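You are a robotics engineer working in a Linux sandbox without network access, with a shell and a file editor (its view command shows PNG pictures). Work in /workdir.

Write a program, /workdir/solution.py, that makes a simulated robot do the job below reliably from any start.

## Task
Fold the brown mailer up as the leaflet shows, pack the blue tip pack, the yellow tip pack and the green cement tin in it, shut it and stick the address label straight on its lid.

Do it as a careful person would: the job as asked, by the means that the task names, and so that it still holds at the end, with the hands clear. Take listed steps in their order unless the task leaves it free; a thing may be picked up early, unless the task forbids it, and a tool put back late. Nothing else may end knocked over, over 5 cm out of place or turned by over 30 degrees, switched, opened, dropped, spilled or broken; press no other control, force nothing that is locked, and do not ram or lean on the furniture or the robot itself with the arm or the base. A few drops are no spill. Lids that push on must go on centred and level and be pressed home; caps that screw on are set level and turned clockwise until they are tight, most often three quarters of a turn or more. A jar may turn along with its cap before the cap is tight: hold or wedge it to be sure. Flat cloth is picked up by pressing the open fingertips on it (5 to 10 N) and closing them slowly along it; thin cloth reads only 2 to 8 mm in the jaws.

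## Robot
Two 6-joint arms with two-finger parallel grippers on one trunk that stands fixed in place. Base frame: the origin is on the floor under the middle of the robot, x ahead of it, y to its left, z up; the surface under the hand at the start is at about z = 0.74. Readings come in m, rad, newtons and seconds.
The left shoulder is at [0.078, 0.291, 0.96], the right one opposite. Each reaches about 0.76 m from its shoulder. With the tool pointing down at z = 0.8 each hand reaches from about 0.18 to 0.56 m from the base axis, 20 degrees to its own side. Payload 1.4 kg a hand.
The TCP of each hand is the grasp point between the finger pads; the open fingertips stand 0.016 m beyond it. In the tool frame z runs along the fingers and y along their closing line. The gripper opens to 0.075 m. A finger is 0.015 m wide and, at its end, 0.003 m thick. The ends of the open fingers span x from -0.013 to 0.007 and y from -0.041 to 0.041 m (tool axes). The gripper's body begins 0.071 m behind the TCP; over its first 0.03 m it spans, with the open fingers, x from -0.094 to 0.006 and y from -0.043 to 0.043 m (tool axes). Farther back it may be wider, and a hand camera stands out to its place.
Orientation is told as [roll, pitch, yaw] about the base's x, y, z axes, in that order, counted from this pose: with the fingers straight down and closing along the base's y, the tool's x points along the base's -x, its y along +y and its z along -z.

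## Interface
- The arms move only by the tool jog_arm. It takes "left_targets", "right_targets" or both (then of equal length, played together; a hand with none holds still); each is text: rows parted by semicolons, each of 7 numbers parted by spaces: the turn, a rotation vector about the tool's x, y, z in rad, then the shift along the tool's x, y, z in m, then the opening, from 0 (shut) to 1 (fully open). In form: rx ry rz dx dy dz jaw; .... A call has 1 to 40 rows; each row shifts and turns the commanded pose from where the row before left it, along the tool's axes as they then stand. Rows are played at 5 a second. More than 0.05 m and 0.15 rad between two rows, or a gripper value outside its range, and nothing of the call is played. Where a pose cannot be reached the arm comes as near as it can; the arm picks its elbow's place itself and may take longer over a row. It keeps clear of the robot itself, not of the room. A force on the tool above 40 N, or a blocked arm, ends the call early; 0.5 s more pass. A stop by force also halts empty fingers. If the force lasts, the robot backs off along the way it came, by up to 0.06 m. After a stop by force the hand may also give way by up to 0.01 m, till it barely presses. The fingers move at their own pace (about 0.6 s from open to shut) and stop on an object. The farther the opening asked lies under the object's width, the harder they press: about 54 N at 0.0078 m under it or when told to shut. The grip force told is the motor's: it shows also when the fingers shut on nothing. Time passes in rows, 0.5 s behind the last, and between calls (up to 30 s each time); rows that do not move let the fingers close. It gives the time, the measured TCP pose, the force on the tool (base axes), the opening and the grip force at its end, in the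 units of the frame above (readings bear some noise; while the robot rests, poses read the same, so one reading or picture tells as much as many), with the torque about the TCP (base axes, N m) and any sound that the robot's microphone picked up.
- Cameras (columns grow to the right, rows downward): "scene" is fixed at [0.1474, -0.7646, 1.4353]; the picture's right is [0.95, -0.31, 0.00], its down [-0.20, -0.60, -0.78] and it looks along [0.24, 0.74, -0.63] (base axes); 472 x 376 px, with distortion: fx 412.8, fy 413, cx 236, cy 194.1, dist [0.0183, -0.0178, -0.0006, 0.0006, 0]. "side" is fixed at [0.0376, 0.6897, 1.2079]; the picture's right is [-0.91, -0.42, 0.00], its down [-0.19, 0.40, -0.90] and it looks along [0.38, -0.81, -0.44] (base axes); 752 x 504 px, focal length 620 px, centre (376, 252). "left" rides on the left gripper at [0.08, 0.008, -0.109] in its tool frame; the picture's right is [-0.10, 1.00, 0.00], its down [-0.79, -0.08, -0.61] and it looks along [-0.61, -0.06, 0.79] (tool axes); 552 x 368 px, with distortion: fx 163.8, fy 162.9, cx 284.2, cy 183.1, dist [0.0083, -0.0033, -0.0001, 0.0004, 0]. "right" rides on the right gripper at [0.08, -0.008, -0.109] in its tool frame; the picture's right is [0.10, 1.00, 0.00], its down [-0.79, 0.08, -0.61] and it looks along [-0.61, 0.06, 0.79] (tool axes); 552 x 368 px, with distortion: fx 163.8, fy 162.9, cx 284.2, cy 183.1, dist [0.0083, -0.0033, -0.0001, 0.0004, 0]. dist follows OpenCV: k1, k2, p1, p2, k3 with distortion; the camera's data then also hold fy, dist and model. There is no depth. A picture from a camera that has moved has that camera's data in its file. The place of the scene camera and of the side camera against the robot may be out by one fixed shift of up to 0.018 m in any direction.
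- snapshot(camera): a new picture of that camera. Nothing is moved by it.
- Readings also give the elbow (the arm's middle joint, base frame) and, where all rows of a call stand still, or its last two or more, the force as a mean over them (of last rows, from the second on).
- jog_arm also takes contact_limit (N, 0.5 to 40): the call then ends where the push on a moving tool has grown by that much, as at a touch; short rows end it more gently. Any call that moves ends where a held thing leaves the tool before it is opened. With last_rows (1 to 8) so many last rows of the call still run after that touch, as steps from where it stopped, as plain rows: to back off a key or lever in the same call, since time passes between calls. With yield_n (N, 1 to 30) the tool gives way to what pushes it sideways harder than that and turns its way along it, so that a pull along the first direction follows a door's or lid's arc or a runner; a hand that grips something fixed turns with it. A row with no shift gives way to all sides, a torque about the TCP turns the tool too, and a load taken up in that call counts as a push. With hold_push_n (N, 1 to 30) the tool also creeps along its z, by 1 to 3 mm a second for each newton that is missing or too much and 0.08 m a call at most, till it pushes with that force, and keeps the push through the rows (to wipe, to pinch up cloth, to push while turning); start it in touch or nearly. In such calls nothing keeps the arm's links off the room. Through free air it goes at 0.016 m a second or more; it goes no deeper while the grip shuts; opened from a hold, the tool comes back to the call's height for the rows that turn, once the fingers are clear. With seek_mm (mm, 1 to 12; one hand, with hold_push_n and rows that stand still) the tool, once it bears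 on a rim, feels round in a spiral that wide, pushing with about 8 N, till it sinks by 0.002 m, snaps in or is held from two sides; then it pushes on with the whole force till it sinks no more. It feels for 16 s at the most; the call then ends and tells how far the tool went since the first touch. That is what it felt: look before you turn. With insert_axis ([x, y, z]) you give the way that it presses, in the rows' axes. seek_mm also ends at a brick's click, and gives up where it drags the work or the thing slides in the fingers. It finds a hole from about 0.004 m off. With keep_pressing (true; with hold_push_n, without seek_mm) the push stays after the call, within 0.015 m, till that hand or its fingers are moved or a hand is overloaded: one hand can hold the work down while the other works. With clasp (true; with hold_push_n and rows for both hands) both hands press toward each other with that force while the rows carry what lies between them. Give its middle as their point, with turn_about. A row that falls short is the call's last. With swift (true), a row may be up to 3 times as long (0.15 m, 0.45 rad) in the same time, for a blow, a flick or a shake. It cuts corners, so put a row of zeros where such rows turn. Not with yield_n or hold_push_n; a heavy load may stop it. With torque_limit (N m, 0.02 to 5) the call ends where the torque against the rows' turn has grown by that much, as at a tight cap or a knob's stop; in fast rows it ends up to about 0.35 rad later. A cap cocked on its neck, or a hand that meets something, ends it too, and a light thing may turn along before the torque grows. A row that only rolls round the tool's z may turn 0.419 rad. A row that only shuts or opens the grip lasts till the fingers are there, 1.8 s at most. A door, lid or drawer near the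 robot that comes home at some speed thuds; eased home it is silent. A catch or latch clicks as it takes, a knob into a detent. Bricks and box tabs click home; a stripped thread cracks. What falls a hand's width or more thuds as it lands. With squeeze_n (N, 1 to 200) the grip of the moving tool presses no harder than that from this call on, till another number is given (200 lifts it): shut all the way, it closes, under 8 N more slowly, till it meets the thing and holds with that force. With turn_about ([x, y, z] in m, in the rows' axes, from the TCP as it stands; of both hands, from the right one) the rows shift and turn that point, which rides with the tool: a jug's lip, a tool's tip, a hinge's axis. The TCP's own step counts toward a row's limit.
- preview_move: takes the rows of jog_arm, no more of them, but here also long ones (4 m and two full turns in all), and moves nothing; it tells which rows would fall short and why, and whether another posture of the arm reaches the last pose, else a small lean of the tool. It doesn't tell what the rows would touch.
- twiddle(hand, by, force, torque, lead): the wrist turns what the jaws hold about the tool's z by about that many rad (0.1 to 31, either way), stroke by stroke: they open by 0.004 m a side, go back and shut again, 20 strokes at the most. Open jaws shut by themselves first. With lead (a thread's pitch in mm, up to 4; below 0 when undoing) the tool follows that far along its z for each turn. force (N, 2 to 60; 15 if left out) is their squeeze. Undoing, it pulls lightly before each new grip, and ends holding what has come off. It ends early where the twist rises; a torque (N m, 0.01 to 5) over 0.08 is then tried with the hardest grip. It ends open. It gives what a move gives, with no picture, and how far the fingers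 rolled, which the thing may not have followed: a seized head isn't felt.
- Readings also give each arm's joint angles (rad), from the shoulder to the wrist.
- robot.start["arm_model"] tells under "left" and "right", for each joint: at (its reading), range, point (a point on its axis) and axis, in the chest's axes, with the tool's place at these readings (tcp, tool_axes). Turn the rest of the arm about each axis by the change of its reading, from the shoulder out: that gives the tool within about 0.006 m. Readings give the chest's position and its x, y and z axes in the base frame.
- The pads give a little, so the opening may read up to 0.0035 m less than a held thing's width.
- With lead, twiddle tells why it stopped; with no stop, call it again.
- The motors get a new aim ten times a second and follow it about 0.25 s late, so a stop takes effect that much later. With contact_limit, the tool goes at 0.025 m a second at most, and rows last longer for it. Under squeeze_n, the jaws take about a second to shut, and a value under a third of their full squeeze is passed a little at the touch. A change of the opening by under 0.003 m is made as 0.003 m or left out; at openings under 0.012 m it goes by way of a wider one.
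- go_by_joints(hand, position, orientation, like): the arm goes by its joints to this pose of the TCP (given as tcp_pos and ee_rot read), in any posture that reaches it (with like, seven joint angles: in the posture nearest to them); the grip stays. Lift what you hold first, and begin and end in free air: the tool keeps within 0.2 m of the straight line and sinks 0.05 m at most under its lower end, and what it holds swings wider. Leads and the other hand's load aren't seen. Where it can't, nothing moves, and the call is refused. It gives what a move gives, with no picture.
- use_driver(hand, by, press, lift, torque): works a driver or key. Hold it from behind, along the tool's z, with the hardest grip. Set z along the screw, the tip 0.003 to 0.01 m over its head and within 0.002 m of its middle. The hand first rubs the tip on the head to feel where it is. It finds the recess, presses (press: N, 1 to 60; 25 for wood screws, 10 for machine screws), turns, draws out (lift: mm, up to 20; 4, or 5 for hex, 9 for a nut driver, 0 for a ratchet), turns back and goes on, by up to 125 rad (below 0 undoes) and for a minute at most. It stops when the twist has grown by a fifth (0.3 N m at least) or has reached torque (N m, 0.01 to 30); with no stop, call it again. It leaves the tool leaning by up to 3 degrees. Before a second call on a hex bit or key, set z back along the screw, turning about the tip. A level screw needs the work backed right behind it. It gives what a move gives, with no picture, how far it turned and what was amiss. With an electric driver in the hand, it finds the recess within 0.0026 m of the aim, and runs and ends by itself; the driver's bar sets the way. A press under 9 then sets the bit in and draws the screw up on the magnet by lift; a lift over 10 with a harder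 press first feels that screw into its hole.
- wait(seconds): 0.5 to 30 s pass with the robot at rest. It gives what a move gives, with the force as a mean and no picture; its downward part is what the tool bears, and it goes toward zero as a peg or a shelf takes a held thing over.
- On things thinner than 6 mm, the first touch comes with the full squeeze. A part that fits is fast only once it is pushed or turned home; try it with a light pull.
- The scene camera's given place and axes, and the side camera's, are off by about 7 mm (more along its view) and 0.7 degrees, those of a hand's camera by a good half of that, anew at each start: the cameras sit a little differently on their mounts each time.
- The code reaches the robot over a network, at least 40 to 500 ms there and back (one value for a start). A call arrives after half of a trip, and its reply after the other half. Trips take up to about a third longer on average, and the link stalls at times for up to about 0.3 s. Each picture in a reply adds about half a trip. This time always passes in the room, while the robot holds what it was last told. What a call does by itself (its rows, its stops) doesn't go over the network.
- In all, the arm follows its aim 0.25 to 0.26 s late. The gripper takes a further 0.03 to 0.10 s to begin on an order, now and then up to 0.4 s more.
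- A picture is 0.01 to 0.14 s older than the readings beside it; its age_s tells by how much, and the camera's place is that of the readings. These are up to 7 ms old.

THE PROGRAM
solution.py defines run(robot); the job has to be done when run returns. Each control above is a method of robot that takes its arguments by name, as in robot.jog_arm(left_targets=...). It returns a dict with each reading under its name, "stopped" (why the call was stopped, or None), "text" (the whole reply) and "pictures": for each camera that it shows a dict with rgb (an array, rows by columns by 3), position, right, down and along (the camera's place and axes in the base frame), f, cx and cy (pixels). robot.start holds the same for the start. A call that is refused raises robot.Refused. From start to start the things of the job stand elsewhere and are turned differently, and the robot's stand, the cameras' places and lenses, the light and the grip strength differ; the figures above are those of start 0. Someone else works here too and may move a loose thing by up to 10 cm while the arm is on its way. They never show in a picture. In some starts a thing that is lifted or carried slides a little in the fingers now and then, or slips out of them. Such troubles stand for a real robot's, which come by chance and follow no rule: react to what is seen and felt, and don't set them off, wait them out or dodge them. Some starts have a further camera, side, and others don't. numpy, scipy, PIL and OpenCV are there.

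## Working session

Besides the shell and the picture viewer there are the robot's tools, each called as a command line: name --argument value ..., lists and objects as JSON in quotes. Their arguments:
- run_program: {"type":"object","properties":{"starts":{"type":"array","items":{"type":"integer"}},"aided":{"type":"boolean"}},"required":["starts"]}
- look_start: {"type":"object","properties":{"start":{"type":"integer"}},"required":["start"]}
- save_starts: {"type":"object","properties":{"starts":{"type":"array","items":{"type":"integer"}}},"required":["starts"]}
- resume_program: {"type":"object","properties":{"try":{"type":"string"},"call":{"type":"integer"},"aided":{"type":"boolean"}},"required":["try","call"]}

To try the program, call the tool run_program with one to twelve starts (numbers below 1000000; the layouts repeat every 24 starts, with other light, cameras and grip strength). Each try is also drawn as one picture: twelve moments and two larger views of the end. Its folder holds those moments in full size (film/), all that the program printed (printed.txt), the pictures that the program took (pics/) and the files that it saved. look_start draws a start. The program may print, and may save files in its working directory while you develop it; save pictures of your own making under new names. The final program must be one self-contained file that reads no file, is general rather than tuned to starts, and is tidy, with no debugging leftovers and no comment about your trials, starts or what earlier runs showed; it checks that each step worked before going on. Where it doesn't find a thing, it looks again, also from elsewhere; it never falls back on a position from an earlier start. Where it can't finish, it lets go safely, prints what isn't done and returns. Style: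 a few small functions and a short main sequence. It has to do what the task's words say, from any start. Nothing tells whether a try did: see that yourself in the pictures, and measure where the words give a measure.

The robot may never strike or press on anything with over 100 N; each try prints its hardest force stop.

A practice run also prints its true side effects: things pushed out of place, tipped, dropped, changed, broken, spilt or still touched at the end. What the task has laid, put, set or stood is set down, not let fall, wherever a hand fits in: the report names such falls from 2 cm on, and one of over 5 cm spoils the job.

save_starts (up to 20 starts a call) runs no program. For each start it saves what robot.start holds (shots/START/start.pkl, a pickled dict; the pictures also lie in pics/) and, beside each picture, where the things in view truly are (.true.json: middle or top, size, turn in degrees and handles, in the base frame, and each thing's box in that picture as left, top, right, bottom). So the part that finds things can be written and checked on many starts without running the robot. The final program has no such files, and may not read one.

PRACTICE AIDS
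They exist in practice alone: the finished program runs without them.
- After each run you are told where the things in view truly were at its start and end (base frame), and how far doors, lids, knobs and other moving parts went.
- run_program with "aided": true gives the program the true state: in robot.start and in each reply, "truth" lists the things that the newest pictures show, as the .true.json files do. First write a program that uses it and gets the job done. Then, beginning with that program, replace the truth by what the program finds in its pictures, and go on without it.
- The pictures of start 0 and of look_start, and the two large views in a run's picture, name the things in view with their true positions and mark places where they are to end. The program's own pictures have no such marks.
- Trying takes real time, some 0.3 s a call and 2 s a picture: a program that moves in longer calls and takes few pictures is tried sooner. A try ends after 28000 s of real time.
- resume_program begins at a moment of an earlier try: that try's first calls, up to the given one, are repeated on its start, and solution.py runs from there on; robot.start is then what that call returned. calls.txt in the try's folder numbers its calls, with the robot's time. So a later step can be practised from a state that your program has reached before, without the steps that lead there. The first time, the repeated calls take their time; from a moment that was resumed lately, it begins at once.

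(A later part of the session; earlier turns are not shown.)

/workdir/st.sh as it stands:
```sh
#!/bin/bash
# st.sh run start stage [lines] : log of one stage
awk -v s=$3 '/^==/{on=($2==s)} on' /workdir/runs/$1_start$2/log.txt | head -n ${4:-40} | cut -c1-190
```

```bash
cd /workdir && ./st.sh 162 180 6 40 | cut -c1-230; ./st.sh 162 180 8 70 | cut -c1-230
```

```text
== 6 turn_front_ear left call 142 t 250.2
  pair 29 113 0.22 [80 69 35 115] 0.24 [22 210 31 25] [63]
  look 145 r q0.96 n190 [403 -71] -79.5 err[0 1] -0.3 FR74(75) rfe95(82)
  look 148 l q1.00 n154 [403 -74] -79.5 err[0 -1] -0.3 rfe95(82)
  pinch 149 l [-125 -52 56] d[-3 -2 -3] F[0 1 0] w0.0 
  FAILED 149 the left hand missed its grip
  travel r 0.1 q [70 -3] [70 -3] [168 250]
  look 156 lrs q0.81 n702 [403 -74] -79.3 err[0 -1] -0.2 FR74(65) rfe95(82)
  look 159 lrs q0.81 n698 [403 -74] -79.3 err[0 -1] -0.2 FR74(65) rfe95(82)
  found btp 0.58 [390 238] 106 err [1 0] -0.7
  found ytp 0.52 [575 241] 103 err [3 -1] -0.4
  found gct 0.42 [481 238] 0 err [0 0] -44.9
  pair 29 113 0.23 [80 74 35 114] 0.24 [23 210 30 26] [63]
  look 167 r q0.97 n191 [402 -72] -79.2 err[-1 0] -0.1 FR68(65) rfe95(82)
  look 170 l q0.93 n138 [402 -75] -79.3 err[-1 -2] -0.2 rfe95(82)
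  pinch 171 l [-127 -62 56] d[-5 -7 -3] F[1 1 0] w0.0 
  FAILED 171 the left hand missed its grip
  travel r 0.1 q [70 -3] [70 -3] [168 250]
  look 178 lrs q0.96 n648 [406 -74] -80.3 err[0 -1] -0.1 FR58(58) rfe94(82)
  look 181 lrs q0.96 n649 [406 -74] -80.3 err[0 -1] -0.1 rfe93(82)
  found btp 0.59 [390 237] 107 err [1 0] 0.1
  found ytp 0.53 [575 241] 103 err [3 -2] -0.4
  found gct 0.42 [481 237] 0 err [0 -1] -44.9
  plan 0.395,-0.090,-90
  pair 1 1 0.46 [23 137 45 81] 0.32 [30 176 29 58] [108]
  look 189 l q0.99 n164 [406 -75] -80.4 err[0 -1] -0.3 rfe93(82)
  look 192 r q0.90 n91 [406 -74] -80.1 err[0 -1] 0.1 rfe93(82)
  look 200 lrs q0.96 n375 [402 -83] -85.4 err[0 -1] -0.3 rfe93(82)
  plan 0.395,-0.090,-90
  pair 1 1 0.49 [23 145 43 90] 0.40 [30 176 31 63] [116]
  look 202 l q1.00 n147 [403 -83] -85.3 err[1 0] -0.1 rfe93(82)
  look 205 r q0.88 n97 [402 -84] -85.3 err[0 -1] -0.2 rfe93(82)
  look 213 lrs q0.96 n361 [398 -88] -88.5 err[0 0] -0.4 rfe92(82)
  plan 0.395,-0.090,-90
  pair 32 89 0.24 [77 18 39 141] 0.98 [21 170 30 46] [54]
  look 215 r q0.90 n128 [399 -89] -88.7 err[1 -1] -0.6 rfe92(82)
  look 218 l q0.99 n144 [398 -89] -88.6 err[0 -1] -0.5 rfe92(82)
  pinch 219 l [-124 -65 61] d[-1 -1 2] F[1 1 -2] w2.1 
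  turned 220 l [-60 -68 58] d[5 2 1] F[0 0 -1] w2.1 
  look 224 lrs q0.95 n478 [397 -89] -88.3 err[-1 -1] -0.2 FR61(63) lfe82(82) rfe92(82)
== 8 stand_back_ear right call 255 t 447.0
  pair 0 107 0.62 [26 212 53 46] 0.74 [20 213 9 105] [45]
  look 259 l q0.94 n148 [396 -90] -88.5 err[-2 -1] -0.3 lbe95(91) rfe91(82)
  look 262 r q0.99 n109 [400 -87] -88.2 err[2 2] -0.1 
  floor 263 r [155 85 -2] d[2 -2 -2] F[0 0 -2] w45.0 
  seated 264 r [145 89 -3] d[-3 2 -1] F[-6 0 -10] w45.6 
  pried 265 r [127 89 39] d[-3 2 0] F[-5 0 -4] w45.6 
  look 269 lrs q0.93 n347 [399 -90] -88.3 err[1 -1] -0.1 rbe22(22)
  pair 1 312 0.12 [25 238 39 22] 0.74 [20 212 9 106] [30]
  look 271 r q0.89 n111 [409 -88] -88.4 err[11 0] -0.2 lbe92(91)
  NOTE 279 stopped in row 2 (right hand): the force on the tool passed its limit at 40 N (the readings are from after the stop); the commanded pose is now the measured one
  anchor 280 left [0 1 0] 1.0
  anchor 281 right [-4 -1 -4] 1.9
  follow 176 r [75 132 25] d[0 0 0] F[0 0 0] w30.0 
  FAILED 281 a move was cut short: stopped in row 2 (right hand): the force on the tool passed its limit at 40 N (the readings are from after the stop); the commanded pose is now the measure
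  NOTE 283 stopped in row 5 (right hand): the force on the tool passed its limit at 40 N (the readings are from after the stop); the commanded pose is now the measured one
  anchor 284 left [0 0 0] 1.0
  anchor 285 right [-1 -1 -3] 2.0
  astray 287 r [206 -122 232] d[-2 -7 2] F[0 2 -3] w39.9 
  anchor 288 right [5 0 8] 0.9
  look 295 lrs q0.92 n689 [401 -69] -82.9 err[-2 -2] 0.2 rfe90(82) rbe30(46)
  look 298 lrs q0.97 n690 [402 -69] -82.9 err[-1 -1] 0.2 lbe90 rfe89(82) rbe42(46)
  found btp 0.54 [390 237] 106 err [1 0] -0.7
  found ytp 0.51 [575 240] 103 err [3 -2] -0.5
  found gct 0.40 [481 238] 0 err [0 -1] -44.9
  plan 0.395,-0.090,-90
  pair 11 1 0.48 [29 133 13 78] 0.39 [30 176 24 68] [66]
  look 306 l q0.99 n135 [401 -68] -83.2 err[-2 0] -0.1 rfe89(82)
  look 309 r q0.88 n104 [402 -68] -82.7 err[-1 -1] 0.4 rfe89(82) rbe42(46)
  look 317 lrs q0.96 n409 [399 -80] -86.6 err[0 -1] -0.4 rfe88(82) rbe41(46)
  plan 0.395,-0.090,-90
  pair 11 1 0.47 [29 137 17 85] 0.43 [30 176 23 69] [59]
  look 319 l q0.98 n132 [401 -78] -86.6 err[1 0] -0.4 lfe80(82) rfe88(82) rbe41(46)
  look 322 r q0.91 n106 [399 -80] -86.2 err[0 -1] -0.1 rfe87(82) rbe40(46)
  look 330 lrs q0.96 n415 [397 -87] -89.1 err[1 -1] 0.0 rfe86(82) rbe40(46)
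  plan 0.395,-0.090,-90
  pair 1 263 0.21 [27 233 39 36] 1.05 [25 139 22 106] [38]
  look 333 l q0.98 n175 [397 -87] -89.1 err[1 -1] 0.0 rfe86(82) rbe40(46)
  astray 335 r [151 89 58] d[2 2 -4] F[0 -1 1] w30.0 
  anchor 336 right [-1 -1 -1] 1.0
  look 338 r q0.93 n137 [406 -85] -89.0 err[10 2] 0.2 rbe40(46)
  NOTE 348 stopped in row 1 (right hand): the force on the tool passed its limit at 40 N (the readings are from after the stop); the commanded pose is now the measured one
  anchor 349 left [0 1 0] 1.0
  anchor 350 right [0 -1 5] 2.0
  follow 176 r [47 134 34] d[0 0 0] F[0 0 0] w30.0 
  FAILED 350 a move was cut short: stopped in row 1 (right hand): the force on the tool passed its limit at 40 N (the readings are from after the stop); the commanded pose is now the measure
  NOTE 352 stopped in row 5 (right hand): the force on the tool passed its limit at 40 N (the readings are from after the stop); the commanded pose is now the measured one
  anchor 353 left [0 0 0] 1.0
  anchor 354 right [-6 -2 -13] 2.0
  astray 356 r [213 -119 232] d[-1 -9 2] F[0 3 -3] w39.9 
  anchor 357 right [6 0 9] 1.0
  look 361 lrs q0.95 n702 [404 -74] -84.2 err[1 -2] -0.0 rfe85(82) rbe83(81)
  look 364 lrs q0.95 n706 [404 -73] -84.2 err[1 -1] -0.0 rfe85(82) rbe80(81)
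  found btp 0.54 [391 235] 106 err [2 -2] -0.8
  found ytp 0.51 [576 239] 104 err [4 -3] -0.0
  found gct 0.41 [482 236] 0 err [1 -2] -44.9
  plan 0.395,-0.100,-90
  pair 11 1 0.47 [29 135 10 79] 0.43 [30 176 23 66] [63]
  look 372 l q0.99 n137 [404 -72] -84.3 err[1 -1] -0.2 rfe85(82)
  look 375 r q0.99 n98 [404 -73] -83.7 err[1 -2] 0.4 
  look 383 lrs q0.98 n405 [400 -88] -87.2 err[1 -1] -0.1 lfe78(81) rfe81(81)
  plan 0.395,-0.100,-90
  pair 11 1 0.47 [29 137 15 89] 0.45 [30 176 21 66] [60]
  look 385 l q0.98 n128 [401 -86] -87.3 err[2 1] -0.1 lfe78(81)
  look 388 r q0.96 n99 [400 -87] -86.9 err[0 -1] 0.2 lfe78(81)
  look 396 lrs q0.99 n410 [397 -97] -89.2 err[2 -2] -0.1 lfe77(81)
  plan 0.395,-0.100,-90
  pair 0 72 0.70 [33 208 47 72] 1.21 [22 109 11 127] [41]
  look 399 l q0.93 n218 [396 -97] -89.3 err[1 -1] -0.1 lfe77(81)
  astray 401 r [123 91 77] d[3 4 -3] F[0 -1 1] w30.0 
```

```bash
cd /workdir && ./st.sh 162 183 4 30 | cut -c1-230; echo; ./st.sh 162 189 12 70 | cut -c1-230; echo; ./st.sh 162 184 12 70 | cut -c1-230
```

```text
== 4 stand_front call 61 t 95.2
  pair 0 57 0.70 [26 60 57 21] 1.01 [26 146 146 54] [44]
  look 64 l q0.93 n132 [397 -17] -78.5 err[-1 0] 0.3 
  look 67 r q0.94 n145 [398 -16] -78.6 err[1 0] 0.3 
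  floor 68 r [155 -85 1] d[2 -2 1] F[0 0 -3] w45.1 | [402 -18 741] -79 tilt0 
  seated 70 r [145 -84 1] d[-3 -1 0] F[-6 0 -10] w45.5 | [402 -18 741] -79 tilt0 
  pried 72 r [126 -84 43] d[-1 -1 -2] F[-5 0 -3] w45.5 | [402 -18 741] -79 tilt0 rfe52
  look 77 lrs q0.95 n433 [398 -16] -78.5 err[0 0] 0.4 rfe22(23)
  pair 18 230 0.10 [28 47 42 -11] 1.02 [25 145 17 55] [130]
  look 79 r q0.82 n147 [398 -15] -78.6 err[0 1] 0.3 
  NOTE 80 stopped in row 7 (right hand): the force on the tool passed its limit at 50 N (the readings are from after the stop); the commanded pose is now the measured one
  anchor 81 left [1 2 0] 0.8
  anchor 82 right [0 0 0] 1.7
  FAILED 82 a move was cut short: stopped in row 7 (right hand): the force on the tool passed its limit at 50 N (the readings are from after the stop); the commanded pose is now the measured
  look 89 lrs q0.98 n696 [398 -17] -78.3 err[0 0] 0.6 
  look 92 lrs q0.98 n694 [398 -17] -78.3 err[0 0] 0.6 
  found btp 0.39 [402 300] 4 err [-2 2] 1.2
  found ytp 0.38 [464 229] -2 err [0 1] 0.4
  found gct 0.35 [571 288] 0 err [-3 1] -68.1
  pair 18 207 0.10 [29 47 42 -11] 0.42 [25 141 22 94] [70]
  look 100 l q0.96 n129 [397 -18] -78.5 err[0 -1] 0.4 
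  look 103 r q0.77 n137 [397 -15] -78.3 err[-1 3] 0.6 
  pinch 105 r [115 -85 32] d[1 4 0] F[0 0 -1] w2.2 | [402 -19 741] -79 tilt0 rfe58
  swung 107 r [115 -127 43] d[1 2 -4] F[0 0 4] w2.2 | [402 -19 741] -79 tilt0 FR43 rfe58
  look 113 lrs q0.95 n300 [397 -17] -78.4 err[0 0] 0.4 FR18(18) rfe29(31)
  pair 7 143 0.57 [25 34 37 37] 0.26 [23 155 17 48] [45]
  look 116 l q0.95 n109 [399 -16] -78.3 err[2 1] 0.6 rfe28(31)
  look 119 r q0.99 n130 [397 -16] -78.3 err[0 1] 0.6 rfe28(31)
  follow 85 r [102 -63 57] d[-4 0 -3] F[1 3 1] w30.3 | [406 -18 741] -76 tilt0 FR77 rfe30
  pinch 127 r [112 -55 60] d[-6 6 0] F[0 1 0] w2.2 | [407 -18 741] -76 tilt0 FR83

== 12 close_first_side call 313 t 629.9
  pair 18 0 0.35 [38 113 6 82] 0.47 [237 123 132 155] [304]
  astray 315 l [-98 85 81] d[-4 -1 3] F[0 0 0] w30.0 | [397 -10 742] -89 tilt0 FR75 lbe94 lfe82 li28 lo36 rbe91
  anchor 317 left [1 0 0] 1.8
  look 319 l q0.95 n115 [397 -15] -89.9 err[0 -1] -0.0 
  pinch 320 l [-96 91 25] d[-1 0 1] F[0 0 0] w1.9 | [397 -9 742] -89 tilt0 FR75 lbe91 lfe82 li28 lo36 rbe91
  swung 322 l [-101 18 41] d[0 -1 0] F[0 1 -7] w1.9 | [397 -9 741] -89 tilt0 BA45 FR75 lbe74 lfe82 li28 lo36 rbe91
  look 325 rs q0.93 n333 [398 -15] -89.7 err[0 -2] 0.1 BA45(45) lbe77(74) lo35(36)
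  pair 17 0 0.65 [41 81 9 105] 0.74 [38 113 -6 104] [101]
  look 327 r q0.90 n93 [397 -14] -89.6 err[0 -1] 0.3 
  pinch 328 r [95 63 40] d[0 -2 -1] F[0 0 1] w1.9 | [397 -9 741] -89 tilt0 BA45 FR76 lbe74 lfe82 li28 lo36 rbe90
  pair 1 0 0.59 [94 74 22 135] 0.65 [69 177 -4 106] [112]
  swung 332 r [98 18 34] d[0 -1 -3] F[1 -1 -4] w1.9 | [397 -9 742] -90 tilt0 BA87 FR76 lbe81 lfe82 li28 lo36 rbe81 rfe82
  look 335 ls q0.80 n148 [396 -14] -90.3 err[-1 -1] 0.5 BA87(87) lbe77(81) rbe84(81)
  pair 1 0 0.88 [89 153 4 148] 0.65 [41 67 -6 158] [39]
  look 337 l q0.90 n181 [397 -13] -90.1 err[0 0] 0.7 ro41(37)
  on 338 l [-100 -28 71] d[1 3 -1] F[0 0 -3] w44.8 | [397 -9 741] -90 tilt0 BA87 FR78 lbe81 lfe82 li28 lo36 rbe81 rfe82
  both 340 l [-100 23 72] d[1 2 2] F[0 0 -13] w45.2 | [397 -9 741] -90 tilt0 BA87 FR88 lbe81 lfe81 li28 lo29 rbe81 rfe83
  pinch 342 r [96 4 27] d[-1 1 -1] F[0 0 1] w2.3 | [396 -9 742] -90 tilt0 BA87 FR87 lbe81 lfe81 li28 lo29 rbe90 rfe90
  look 347 ls q0.87 n283 [397 -14] -90.3 err[0 -1] 0.5 FR87(87) lo29 rfe89(90) rbe89(90) ro40(35)
  pair 0 0 0.61 [41 74 4 74] 0.87 [48 46 -5 178] [49]
  look 350 l q0.95 n130 [397 -13] -90.0 err[1 0] 0.8 ro40(35)
  steady 351 r [95 4 27] d[-2 1 -1] F[0 0 -12] w2.3 | [396 -9 741] -90 tilt0 BA88 FR87 li28 lo29 rbe90 rfe90
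  NOTE 365 stopped in row 2 (left hand): the held thing left the tool; the commanded pose is now the measured one
  anchor 366 left [0 0 0] 1.7
  anchor 367 right [0 -1 0] 2.9
  follow 250 l [-75 13 36] d[-1 2 2] F[-2 0 -1] w22.0 | [397 -10 741] -90 tilt0 BA88 FR87 lbe90 lfe90 li132 lo90 lt30 rbe90 rfe90
  pinch 370 l [-92 12 36] d[-6 2 2] F[1 0 -1] w8.7 | [397 -11 742] -90 tilt0 BA88 FR87 lbe90 lfe90 li124 lo90 lt56 rbe90 rfe90
  press 373 l [-94 -37 71] d[-2 -3 -6] F[0 1 -30] w8.4 | [397 -11 741] -90 tilt0 BA88 FR87 lbe90 lfe90 li120 lo90 lt60 rbe89 rfe89
  NOTE 375 stopped in row 4 (left hand): the force on the tool passed its limit at 40 N (the readings are from after the stop); the commanded pose is now the measured one
  anchor 376 left [0 -1 1] 1.2
  anchor 377 right [0 -1 0] 2.3
  press 379 l [-94 -33 71] d[-2 1 -6] F[0 0 -29] w8.4 | [400 -12 741] -90 tilt0 BA88 FR88 lbe90 lfe90 li119 lo90 lt60 rbe89 rfe89
  press 381 l [-86 -33 70] d[6 1 -7] F[-2 0 -27] w17.5 | [400 -12 741] -90 tilt0 BA88 FR88 lbe90 lfe90 li105 lo90 lt70 rbe89 rfe89
  press 383 l [-83 -31 72] d[9 3 -5] F[-2 -1 -27] w34.6 | [400 -11 741] -90 tilt0 BA88 FR88 lbe89 lfe89 li74 lo89 lt85 rbe89 rfe89
  press 385 l [-94 -33 70] d[-2 1 -7] F[-1 -1 -28] w9.1 | [400 -12 741] -90 tilt0 BA88 FR88 lbe90 lfe90 li105 lo90 lt75 rbe89 rfe89
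  NOTE 387 heard: click, click
  press 387 l [-88 -33 68] d[4 1 -9] F[-2 0 -26] w17.5 | [400 -12 741] -90 tilt0 BA88 FR88 lbe90 lfe90 li86 lo90 lt95 rbe89 rfe89

== 12 close_first_side call 332 t 524.4
  pair 10 0 0.35 [47 120 12 47] 0.43 [241 123 190 159] [360]
  look 334 l q0.90 n105 [397 65] -90.2 err[1 1] 0.1 
  pinch 335 l [-92 91 20] d[3 0 -4] F[0 0 1] w2.0 | [395 64 742] -90 tilt0 FR71 lbe90 lfe81 li22 lo39 rbe89
  swung 337 l [-99 22 38] d[2 2 -3] F[-2 -3 -1] w2.0 | [396 64 741] -90 tilt0 BA45 FR71 lbe74 lfe81 li22 lo39 rbe89
  look 340 rs q0.88 n220 [396 62] -89.9 err[-1 -1] 0.3 BA45(45) lbe77(74) ro35
  pair 17 0 0.31 [42 84 8 111] 0.73 [58 121 -6 122] [99]
  astray 341 r [97 59 98] d[0 -1 2] F[0 0 0] w30.0 | [395 64 741] -90 tilt0 BA45 FR71 lbe74 lfe81 li22 lo39 rbe89
  anchor 343 right [0 -1 0] 0.9
  look 345 r q0.89 n93 [396 63] -89.7 err[0 0] 0.6 
  pinch 346 r [95 64 42] d[-1 -1 0] F[0 0 0] w2.0 | [395 64 742] -90 tilt0 BA45 FR71 lbe74 lfe81 li22 lo39 rbe88
  pair 2 0 0.58 [112 74 14 158] 0.30 [69 175 -5 111] [115]
  swung 350 r [98 18 37] d[-1 -1 0] F[1 0 -6] w2.0 | [395 64 742] -90 tilt0 BA88 FR71 lbe82 lfe81 li22 lo39 rbe81 rfe82
  look 353 ls q0.88 n236 [396 63] -89.7 err[0 0] 0.6 BA87(88) lbe77(82) rbe84(81)
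  pair 0 0 0.96 [89 145 0 155] 0.92 [42 68 -6 126] [24]
  look 355 l q0.98 n169 [396 64] -89.8 err[0 0] 0.5 
  on 356 l [-100 -32 72] d[2 5 -1] F[0 -1 -4] w45.0 | [395 64 741] -90 tilt0 BA88 FR75 lbe82 lfe84 li22 lo39 rbe81 rfe82
  both 358 l [-98 25 70] d[4 4 0] F[0 0 -13] w45.2 | [395 64 741] -90 tilt0 BA88 FR91 lbe82 lfe86 li22 lo37 rbe81 rfe85
  pinch 360 r [97 4 28] d[0 1 0] F[0 0 0] w2.2 | [396 64 742] -90 tilt0 BA88 FR90 lbe82 lfe86 li22 lo37 rbe87 rfe87
  look 365 ls q0.94 n279 [396 63] -89.6 err[-1 0] 0.7 FR89(90) lfe80(85) lbe77(82) lo36 rfe89(88) rbe89(88)
  pair 0 0 0.63 [41 72 4 129] 1.15 [48 53 -6 138] [51]
  NOTE 367 left hand out of reach, approached as far as the arm can: row 14 (row 14: the arm would meet the robot's body; short by 0.01 m and 0.122 rad)
  anchor 368 left [0 0 0] 0.8
  anchor 369 right [2 2 2] 1.6
  FAILED 369 a move was cut short: out of reach
  look 374 lrs q0.96 n475 [396 63] -89.2 err[0 1] 0.1 lfe80(85)
  look 377 lrs q0.94 n479 [396 63] -89.2 err[0 1] 0.1 FR92(90) lfe80(85)
  pair 0 0 0.61 [41 70 4 129] 1.15 [46 54 -6 137] [51]
  look 380 l q0.86 n157 [396 63] -89.2 err[0 1] 0.1 
  steady 381 r [96 -6 43] d[-1 3 3] F[0 0 -14] w2.0 | [395 63 742] -89 tilt0 BA87 FR90 li22 lo36 rbe89 rfe89
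  follow 250 l [-78 10 36] d[-3 -1 2] F[-1 1 -3] w23.8 | [395 63 741] -89 tilt0 BA88 FR90 lbe90 lfe90 li132 lo90 lt30 rbe89 rfe89
  pinch 397 l [-93 10 35] d[-7 0 1] F[1 1 -1] w8.2 | [395 63 742] -89 tilt0 BA88 FR90 lbe90 lfe90 li123 lo90 lt56 rbe89 rfe89
  press 400 l [-94 -35 71] d[0 -1 -6] F[-1 -1 -26] w9.0 | [395 63 741] -89 tilt0 BA88 FR90 lbe90 lfe90 li115 lo90 lt65 rbe89 rfe89
  NOTE 402 heard: click, click
  press 402 l [-88 -35 69] d[5 -1 -8] F[-4 -1 -23] w17.6 | [395 63 741] -89 tilt0 BA88 FR90 lbe90 lfe90 li86 lo90 lt95 rbe89 rfe89
```

```bash
cd /workdir && cat src/h_fold.py
```

```text
# ---------------------------------------------------------------- folding

BEHIND = .017
ON_BASE = [(abs(u) * 2, (u, v)) for u, v in product((-.06, -.03, 0, .03, .06), (-.02, .01, .04))]
NEAR_FRONT = [(abs(u + .03) * 2, (u, v)) for u, v in product((-.07, -.05, -.03), (-.035, -.015))]
NEAR_BACK = [(abs(u) * 2 + (v < .06) * .05, (u, v)) for u, v in product((-.07, -.05, -.03, 0, .03, .05, .07), (.035, .09))]
AROUND_BACK = [(abs(u) * 2 + .1, (u, v)) for u, v in product((-.06, -.04, .04, .06), (-.01, .15, .19))]
MIDDLE = [(abs(u) * 2 + abs(v) * 3, (u, v)) for u, v in product((-.06, -.03, 0, .03, .06), (0, .02))]


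def pad_on(name, angles, along, flip, tilt, angle, lean, depth=0., jaw=.03):
    """The pad of the rear finger behind a flap's free edge, its tip reaching by depth past that edge."""
    hinge, axis, way, up = crease(name, angles, 0)
    out, face = crease(name, angles, angle)[2:]
    leaning = turn(-axis, lean)
    R = leaning @ turn(way, tilt) @ axes(-up, axis * flip)
    corner = TIP - .006 * U * np.sign(np.round(R[:, 0] @ leaning @ up, 3))
    down = -leaning @ up if face @ leaning @ up > 0 else -out
    edge = hinge + axis * along + out * PANELS[name].reach() - face * CARD / 2
    return Aim(edge + depth * down, R, jaw, point=corner, finger=np.sign(R[:, 1] @ way))


def pads_along(name, angles, alongs, fuss=1):
    """Places along a flap's edge and turns of the hand, with their costs."""
    return [(cost + fuss * abs(tilt) / 300, partial(pad_on, name, dict(angles), along, flip, tilt))
            for (cost, along), flip, tilt in product(alongs, (1, -1), (0, -12, 12, -24, 24, -36, 36))]


def sweeping(pad, angle, lean=25, depth=.013):
    """A pad on the back of a flap that stands at this angle."""
    aim = pad(angle, np.interp(angle, [15, 60, 120, 165], [lean, 20, 5, 3]), depth)
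    return aim.by(Z * max(.002 - aim.p[2], 0))


def pinch_on(name, point, inward, flip, slant, angles):
    """Shut fingertips at a point of a panel, given on the flat blank; they point inward, turned by slant."""
    R, t = fold(angles)[name]
    return Aim(R @ [*point, CARD / 2] + t, R @ turn(Z, slant) @ axes(inward, np.cross(Z, inward) * flip))


def swung(grip, wall, given, angle, weight):
    """A firm grip on an ear, given for one angle of its wall, at another one. It bends the crease and bears down by a weight."""
    hinge, axis = crease(wall, {})[:2]
    aim = grip.turned(hinge, axis, angle - given)
    moment = np.interp(angle, [0, 15, 35], [0, .36, .22])
    under = np.array([aim.p[0], hinge[1] - np.sign(hinge[1]) * moment / weight, aim.p[2]])
    return aim.on(aim.R.T @ (under - aim.tcp)).but(force=-weight * Z)


class Folder(Placer):
    upright = False

    def pry(self, hand, name, alongs, spots, angle):
        """Lifts a flap off the table by the friction of a pad on its edge, until its crease takes a set."""
        def at(pad, a):
            way, face = crease(name, flat, a)[2:]
            return pad(a, 5 - .3 * a, jaw=.045).but(force=(-way + .3 * face * min(1, a / 14)) * push)
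        flat, push = {}, 6.5
        pads, out = pads_along(name, flat, alongs, 6), crease(name, flat, 0)[2]
        pad = pads[self.team(hand, [(cost, [at(pad, 0), at(pad, angle)]) for cost, pad in pads],
                             [{name: 0}, {name: angle}], flap(name), spots, 4 * out)][1]
        start = pad(0, 5, jaw=.045)
        self.approach(hand, start.by(out * .01 + Z * .03))
        self.move(**{hand: [start.by(out * .006 + Z * .004), start.by(out * .005, force=-3 * Z)]}, step=.01, push=1.5)
        floor = Z * self.felt(hand).p[2]
        self.trace('floor', hand)
        ramp = (.004, 1, 1.5), (.002, 2, 1), (0, 3, 1), (0, 3, 10), (0, push, 10)
        self.move(**{hand: [start.by(floor + out * d, force=-inward * out - down * Z) for d, inward, down in ramp]}, push=1.5, brace=True)
        self.trace('seated', hand)
        self.move(**{hand: [at(pad, a).by(floor) for a in steps(0, angle, 3)]}, step=.006, push=1.5, brace=True)
        self.trace('pried', hand)
        end = self.aim(hand).but(force=NONE)
        self.move(**{hand: [end.by(out * .008), end.by(out * .03 + Z * .015)]}, brace=True)
        self.check(flap(name)[-1], .55 * (angle - 11), 9)

    def get_behind(self, hand, at, start, out):
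        behind = at(start).by(out * BEHIND)
        self.approach(hand, behind.by(Z * .04))
        self.move(**{hand: [behind, at(start)]}, step=.01)

    def overbend(self, hand, name, alongs, spots, angle):
        """Pushes a flap that stands off the table over onto its neighbour, and lets it come back upright."""
        start, out = self.angles[name], crease(name, self.angles, 0)[2]
        pads, marks = pads_along(name, self.angles, alongs), np.linspace(start, angle, 6)
        at = partial(sweeping, pads[self.team(hand, [(cost, [sweeping(pad, a) for a in marks]) for cost, pad in pads],
                                              [{name: a} for a in marks], flap(name), spots, 3 * out)][1])
        self.get_behind(hand, at, start, out)
        self.follow(hand, at, steps(start, angle, 14), 14)
        self.trace('over', hand)
        self.move(**{hand: [at(a) for a in steps(angle, angle * .44, 10)]}, brace=True)
        self.move(**{hand: at(angle * .44).by(out * .005 + Z * .04)})
        self.check(name, angle * .51, angle * .4)

    def swing_front(self):
        """Pinches the raised right front ear, and swings the front wall up by it until its crease takes a set."""
        def held(pad, raised, a):
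            return swung(pad(raised, 90 - raised, .018, CARD).on(TIP).but(jaw=0), 'front', low, a, -3)

        def under(pad, raised, a):
            return pad(a, 90 - raised, .013)
        ear, low = 'right front ear', self.angles['front']
        start, pads = self.angles[ear], pads_along(ear, {'front': low}, [(0, 0)], 2)
        ways = [(cost + (raised - 50) / 100 + (43 - top) / 40, pad, raised, top)
                for (cost, pad), raised, top in product(pads, (50, 58, 66, 74), (43, 37))]
        options = [(cost, [under(*way, start).by(U * BEHIND), held(*way, low), held(*way, top)]) for cost, *way, top in ways]
        pad, raised, top = ways[self.team('right', options, [{}, {ear: 55}, {ear: 55, 'front': 40}], ['front', ear], NEAR_FRONT)][1:]
        under, held = partial(under, pad, raised), partial(held, pad, raised)
        self.get_behind('right', under, start, U)
        shut = held(low).on(TIP).but(force=NONE)
        self.move(right=[under(a) for a in steps(start, raised - 10, 12)] + [shut.but(jaw=.012), shut], step=.01, squeeze=200)
        self.grasped('right')
        self.move(right=[held(a) for a in steps(low, top, 4)])
        self.trace('swung', 'right')
        self.move(right=[held(a).on(TIP).but(force=NONE) for a in steps(top, 18, 8)])
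        self.let_go('right', back=.04)
        self.angles[ear] = max(start, .55 * (raised - 3))
        self.check('front', .55 * (top - 11), 9)

    def flatten_ear(self):
        """Pushes the front wall upright, pinches the ear that has raised it and sets that ear flat again."""
        def at(pad, a):
            return sweeping(pad, a, depth=np.interp(a, [55, 85], [.022, .015])).by(U * np.interp(a, [50, 85], [0, .014]))

        def pinched(pad, a):
            hinge, axis = crease(ear, {'front': 85})[:2]
            return pad(85, 5, .015, CARD).on(TIP).by(.026 * U, jaw=0).turned(hinge, axis, a)
        ear, start, pads = 'right front ear', self.angles['front'], pads_along('front', {}, [(0, -.092)], 20)
        options = [(cost, [at(pad, start), at(pad, 50), pinched(pad, -30)]) for cost, pad in pads]
        pad = pads[self.team('right', options, [{}, {'front': 50}, {'front': 85}], ['front', ear], NEAR_FRONT, -3 * V)][1]
        self.get_behind('right', partial(at, pad), start, -V)
        self.follow('right', partial(at, pad), steps(start, 85, 14))
        self.move(right=[pinched(pad, 0).but(jaw=.02, force=2.5 * V + U), pinched(pad, 0).but(force=2 * V)], step=.006, squeeze=200, brace=True)
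        self.grasped('right')
        eased = pinched(pad, -10)
        self.move(right=[eased, pinched(pad, -30), eased, eased.but(jaw=.04), eased.by(Z * .035, jaw=.04)])
        self.angles[ear] = 0
        self.check('front', 45, 15)

    def stand_front(self):
        """The front wall is too stiff to be pried off the table, so one of its ears serves as a handle."""
        ear = 'right front ear'
        self.settle()
        if self.angles['front'] < 9:
            if self.angles[ear] < 15:
                self.pry('right', ear, [(0, -.012), (.05, 0)], NEAR_FRONT, 54)
            self.swing_front()
        if self.angles[ear] > 9:
            self.flatten_ear()
        if self.angles['front'] < 60:
            self.overbend('right', 'front', [(abs(u) * 2, u) for u in (-.07, -.05, -.03, .03, .05, .07)], ON_BASE, 148)

    def turn_front_ear(self, hand):
        """Pinches an ear of the standing front wall and turns it in, far past square, so that it stays in."""
        def at(flip, slant, a):
            return pinch_on(ear, (SIDES[hand] * .128, -.111), V, flip, slant, {'front': self.angles['front'] + 5, ear: a})
        ear, far = hand + ' front ear', [(0, (-SIDES[hand] * u, v)) for u, v in ((.06, 0), (.06, .1), (.135, 0))]
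        self.settle()
        start, wall = self.angles[ear], {'front': self.angles['front'] + 5}
        ways = list(product((1, -1), range(-30, 31, 10), (max(start, first) for first in (10, 22, 34))))
        options = [((abs(slant) + first) / 200, [at(flip, slant, a) for a in np.linspace(first, 157, 5)]) for flip, slant, first in ways]
        *way, first = ways[self.team(hand, options, [{**wall, ear: a} for a in np.linspace(start, 157, 5)], [ear, 'front'], far)]
        at = partial(at, *way)
        astride = at(first).but(p=at((start + first) / 2).p, jaw=.045)
        self.approach(hand, astride.by(-astride.R[:, 2] * .04))
        self.move(**{hand: [astride, at(first)]}, step=.01, squeeze=200)
        self.grasped(hand)
        self.move(**{hand: [at(a) for a in steps(first, 157, 10)]})
        self.trace('turned', hand)
        free = at(85).but(jaw=.025)
        self.move(**{hand: [at(a) for a in steps(157, 85, 10)] + [free, free.by(-free.R[:, 2] * .04)]})
        self.check(ear, 82, 60)

    def stand_back_ear(self, hand):
        ear, alongs = hand + ' back ear', [(0, SIDES[hand] * .008)]
        self.settle()
        if self.angles[ear] < 9:
            self.pry(hand, ear, alongs, NEAR_BACK, 50)
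        self.overbend(hand, ear, alongs, NEAR_BACK + AROUND_BACK, 176)

    def start_side(self, hand):
        """Raises an inner wall, pushes it upright, pinches it and lifts the outer wall by it."""
        def lifted(pad, a, upright=90):
            hinge = crease(top, {outer: a})[0]
            return pad(upright, 90 - upright, .018, CARD).on(TIP).by(hinge - PANELS[top].hinge, jaw=0)
        out, (outer, top, inner) = SIDES[hand] * U, flap(hand + ' outer')
        self.settle()
        if self.angles[outer] > 20:
            return
        if self.angles[top] + self.angles[inner] < 9:
            self.pry(hand, top, [(0, 0), (.1, .025), (.1, -.025)], MIDDLE, 55)
        start, pads = self.angles[outer] + self.angles[top] + self.angles[inner], pads_along(top, {}, [(0, 0)], 3)
        ways = [(cost + (25 - lean) / 60, pad, partial(sweeping, pad, lean=lean)) for (cost, pad), lean in product(pads, (25, 17, 10))]
        options = [(cost, [at(start).by(out * BEHIND), lifted(pad, 0), lifted(pad, 88)]) for cost, pad, at in ways]
        states = [{}, {top: 90, inner: 0}, {outer: 88, top: 2, inner: 0}]
        pad, at = ways[self.team(hand, options, states, flap(outer), MIDDLE, 3 * out)][1:]
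        self.get_behind(hand, at, start, out)
        self.follow(hand, at, steps(start, 88, 16))
        self.move(**{hand: [lifted(pad, 5).but(jaw=.015), lifted(pad, 5)]}, step=.01, squeeze=200, brace=True)
        self.grasped(hand)
        self.follow(hand, partial(lifted, pad), steps(5, 88, 14))
        end = lifted(pad, 50, 70)
        self.move(**{hand: [lifted(pad, 70, 80), end, end.but(jaw=.05), end.by(-end.R[:, 2] * .04, jaw=.05)]}, brace=True)
        self.angles.update({top: 4, inner: 19})
        self.check(outer, 39, 20)

    def raise_back(self, hand, angle):
        """Pinches a standing back ear, takes the back wall over from the other hand and swings it up to an angle.
        The ear may turn a little in the pinch, so the hand looks and makes up for that."""
        def at(tilt, splay, a):
            grip = Aim([s * .095, .034, .036], leaning(90 - start + tilt))
            return swung(grip.turned([s * .095, .0563, 0], s * Z, np.interp(a - start, [0, 25], [ajar, splay])), 'back', 90, a, 6)
        s, ear, start = SIDES[hand], hand + ' back ear', self.angles['back']
        ajar = max((90 - self.angles[ear]) / 2, 81 - self.angles[ear])
        ways, marks = list(product(range(-15, 31, 5), (0, 8, 16, 22))), np.linspace(start, angle, 8)
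        options = [((tilt + 2 * splay) / 200, [at(tilt, splay, a) for a in marks]) for tilt, splay in ways]
        way = ways[self.pick(hand, options, [{'back': a} for a in marks], [ear, 'back'])]
        self.pinch(hand, at(*way, start))
        if self.keeper:
            self.let_go(self.keeper, back=.04, up=.03)
            clear = [(2 * d, [self.aim(self.keeper).by(-V * d)]) for d in (.002, .015, .03, .045)]
            self.move(**{self.keeper: clear[self.pick(self.keeper, clear, [{'back': angle + 4}], [])][1]})
        self.keeper = hand
        self.move(**{hand: [at(*way, a) for a in steps(start, angle, 4)]})
        self.trace('swung', hand)
        self.angles.update({'back': angle, ear: 90 - way[1] * .8})
        self.look(OTHER[hand], 'scene', spans={'back': (angle - 20, angle)})
        if self.angles['back'] < angle - 3:
            self.move(**{hand: [at(*way, a) for a in steps(angle, min(2 * angle - 1 - self.angles['back'], angle + 10), 4)]})
            self.trace('swung', hand)
            self.angles['back'] = angle

    def draw_walls(self, clamp):
        """The left hand draws the front wall upright with one fingertip on its ear, and sets the other tip on the back ear."""
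        def edge(wall, point, angle):
            R, t = fold({**self.angles, wall: angle})[f'left {wall} ear']
            return R @ [*point, CARD / 2] + t

        def at(lean, a, share=0., weight=4):
            span = edge('back', (-.122, .1256), 88) - front(88)
            x, y = turn(span, -lean) @ unit(np.cross(span, -Z)), unit(span)
            return Aim(front(a) + share * span, np.c_[x, y, np.cross(x, y)], norm(span) - CARD, -weight * Z,
                       TIP + V * norm(span) * (share - .5))
        front, start, leans = partial(edge, 'front', (-.139, -.1168)), self.angles['front'], (0, 6, 12, 18)
        options = [(lean / 100, [at(lean, a) for a in (start, 88)]) for lean in leans]
        at = partial(at, leans[self.pick('left', options, [{}, {'front': 88}], ['front', 'left front ear', 'left back ear'], clamp)])
        self.touch_down('left', at(start), push=2)
        self.trace('on', 'left')
        self.move(left=[at(a).but(force=V * .7 - 4 * Z) for a in steps(start, 88, 3)] + [at(88, .75, 12)], push=3)
        self.trace('both', 'left')
        if norm(self.felt('left').p - self.aim('left').p) > .008:
            raise Failed('the fingertips have missed the ears')
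        self.angles.update(back=88, front=88)

    def stand_walls(self):
        """Brings front and back wall upright, and keeps them so by pinching both right ears where their ends meet.
        One hand holds on all the while, or the lid's weight would tip the mailer over."""
        clamp = Aim([.097, .003, .028], leaning(31))
        if not self.keeper:
            self.settle()
            self.park('right')
        if self.angles['back'] < (75 if self.keeper == 'right' else 0 if self.keeper else 30):
            self.raise_back('left', max(self.angles['back'] + 3, 45))
        if self.keeper != 'right':
            self.raise_back('right', 88)
        self.draw_walls(clamp)
        self.keeper, slack = 'left', self.aim('right').on(TIP).but(force=NONE)
        self.move(right=[slack, slack.but(jaw=.03), clamp.but(jaw=.03), clamp], step=.012, squeeze=200)
        self.grasped('right')
        self.keeper = 'right'
        self.move(right=clamp.but(force=-13 * Z))
        self.let_go('left', self.goal['left'].jaw + .004)
        self.angles.update(dict.fromkeys(['right front ear', 'right back ear'], 89))
        self.look('left', *self.fixed, spans={'front': (60, 95), 'back': (40, 95)})
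        if min(self.angles['front'], self.angles['back']) < 82 - 4 * self.attempt:
            raise Failed('the walls are not held upright')
        self.upright = True

    def roll(self, hand):
        """Pushes a side flap up and over the ears, squeezes its inner wall against the outer one and presses it home."""
        def state(a):
            outer = min(a - bent, 90)
            top = np.interp(a - outer, [0, 90, 180], [0, 25, 70])
            return dict(zip(parts, (outer, top, a - outer - top)))

        def at(v, tilt, a):
            R, t = fold(state(a))[parts[2]]
            point = R @ [s * np.interp(a, [75, 110], [.234, .226]), palm(v, tilt).on(TIP).p[1], -np.interp(a, [150, 200], [.003, 0])] + t
            lean = np.interp(a, [60, 110, 190, 245], [35, 25, 20, 0])
            hand_axes = turn(s * V, lean) @ leaning(tilt)
            jaw = (np.interp(a, [166, 182, 200], [.12, .1, .098]) - s * point[0]) / np.cos(rad(lean))
            jaw = np.interp(a, [65, 115], [0, OPEN]) if a < 180 else jaw
            inward = -s * U * np.interp(a, [170, 190, 230, 250], [0, 1.5, 1.5, 0])
            return Aim(point, hand_axes, np.clip(jaw, 0, OPEN), inward, finger=-s * np.sign(hand_axes[0, 1]))

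        def palm(v, tilt):
            return Aim([s * .095, v, .077], leaning(tilt), .013, point=PALM)
        s, parts, ears = SIDES[hand], flap(hand + ' outer'), [hand + ' front ear', hand + ' back ear']
        bent = self.angles[parts[1]] + self.angles[parts[2]]
        start, ways = self.angles[parts[0]] + bent, list(product((-.034, -.038), (33, 37)))
        marks = np.linspace(start, 265, 8)
        options = [(tilt / 15 - 100 * v, [at(v, tilt, a) for a in marks] + [palm(v, tilt)]) for v, tilt in ways]
        way = ways[self.pick(hand, options, [state(a) for a in (*marks, 265)], parts + ears)]
        at = partial(at, *way)
        self.get_behind(hand, at, start, s * U)
        self.steady(OTHER[hand])
        self.angles.update(state(150))
        try:
            self.follow(hand, at, [a for a in steps(start, 180, 17) if start < 175] + [194, 208, 222, 236, 250], 20)
            self.move(**{hand: self.aim(hand).on(TIP).but(jaw=0, force=NONE)}, squeeze=200)
            self.grasped(hand, .005, .016)
            self.latch(hand, palm(*way).by(U * (self.felt(hand).p[0] - s * .095)))
        except Failed:
            reached = min(range(60, 251, 10), key=lambda a: norm(at(a).tcp - self.felt(hand).tcp))
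            self.move(**{hand: [at(a) for a in steps(reached, min(reached, 120), 15)]})
            raise
        self.locked.update(dict.fromkeys(parts + ears + ['front', 'back'], 89.6))
        self.angles.update(self.locked)

    def latch(self, hand, home):
        """Presses a rolled wall down with the palm while the fingers let it go and squeeze it in turn, till its tabs click."""
        light, firm, clicks = home.but(force=-9 * Z), home.but(force=V * 2 - 33 * Z), self.clicks
        prying = firm.turned(home.p, -SIDES[hand] * V, 7).but(force=firm.force)
        self.move(**{hand: [self.aim(hand).but(jaw=home.jaw), home.by(Z * .008), home.by(Z * .003), light]}, step=.005, push=5)
        for squeeze in 7, 25, 15, 25, 200, 7, 25:
            shut = [light] + [light.but(jaw=0)] * 6 + [firm.but(jaw=0)] * 2
            try:
                for way in shut, [prying.but(jaw=0)] + [prying.but(jaw=.017)] * 3:
                    self.move(**{hand: way}, push=4, squeeze=squeeze)
                    self.trace('press', hand)
                if self.clicks == clicks:
                    self.move(**{hand: [firm.but(jaw=.035)] * 2}, push=4)
                    self.trace('press', hand)
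            except Failed:
                self.move(**{OTHER[hand]: self.aim(OTHER[hand]).but(force=-13 * Z)})
                if norm(self.felt(hand).on(PALM).p - home.p) > .04:
                    raise
            if self.clicks > clicks:
                return self.move(**{hand: home.but(force=-13 * Z, jaw=0)}, squeeze=30)
        raise Failed(f'the {hand} wall has not clicked home')

    def keeps(self, hand):
        """Whether a hand that is to keep the mailer in shape still has card between its fingers."""
        return self.keeper == hand and .0008 < self.width(hand) < .016

    def close_side(self, hand):
        """Rolls a side wall in while the other hand holds the mailer down, and takes over from that hand."""
        self.move(**{OTHER[hand]: self.aim(OTHER[hand]).but(force=-13 * Z)})
        if self.locked:
            self.look(hand, 'scene', spans={hand + ' outer': (20, 70)})
        self.roll(hand)
        self.keeper = hand
        self.let_go(OTHER[hand], back=.08)

    def close_first_side(self):
        if self.keeper == 'right' and not self.keeps('right'):
            self.keeper, self.upright = None, False
        if not self.upright:
            self.stand_walls()
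        if not self.locked:
            self.close_side('left')

    def close_last_side(self):
        if 'right outer' not in self.locked:
            if not self.keeps('left'):
                self.keeper = None
                self.pinch('left', self.holds('left')[0][1], high=.016)
                self.keeper = 'left'
            self.close_side('right')
        self.keeper = None
        self.let_go('right', back=.08)
```

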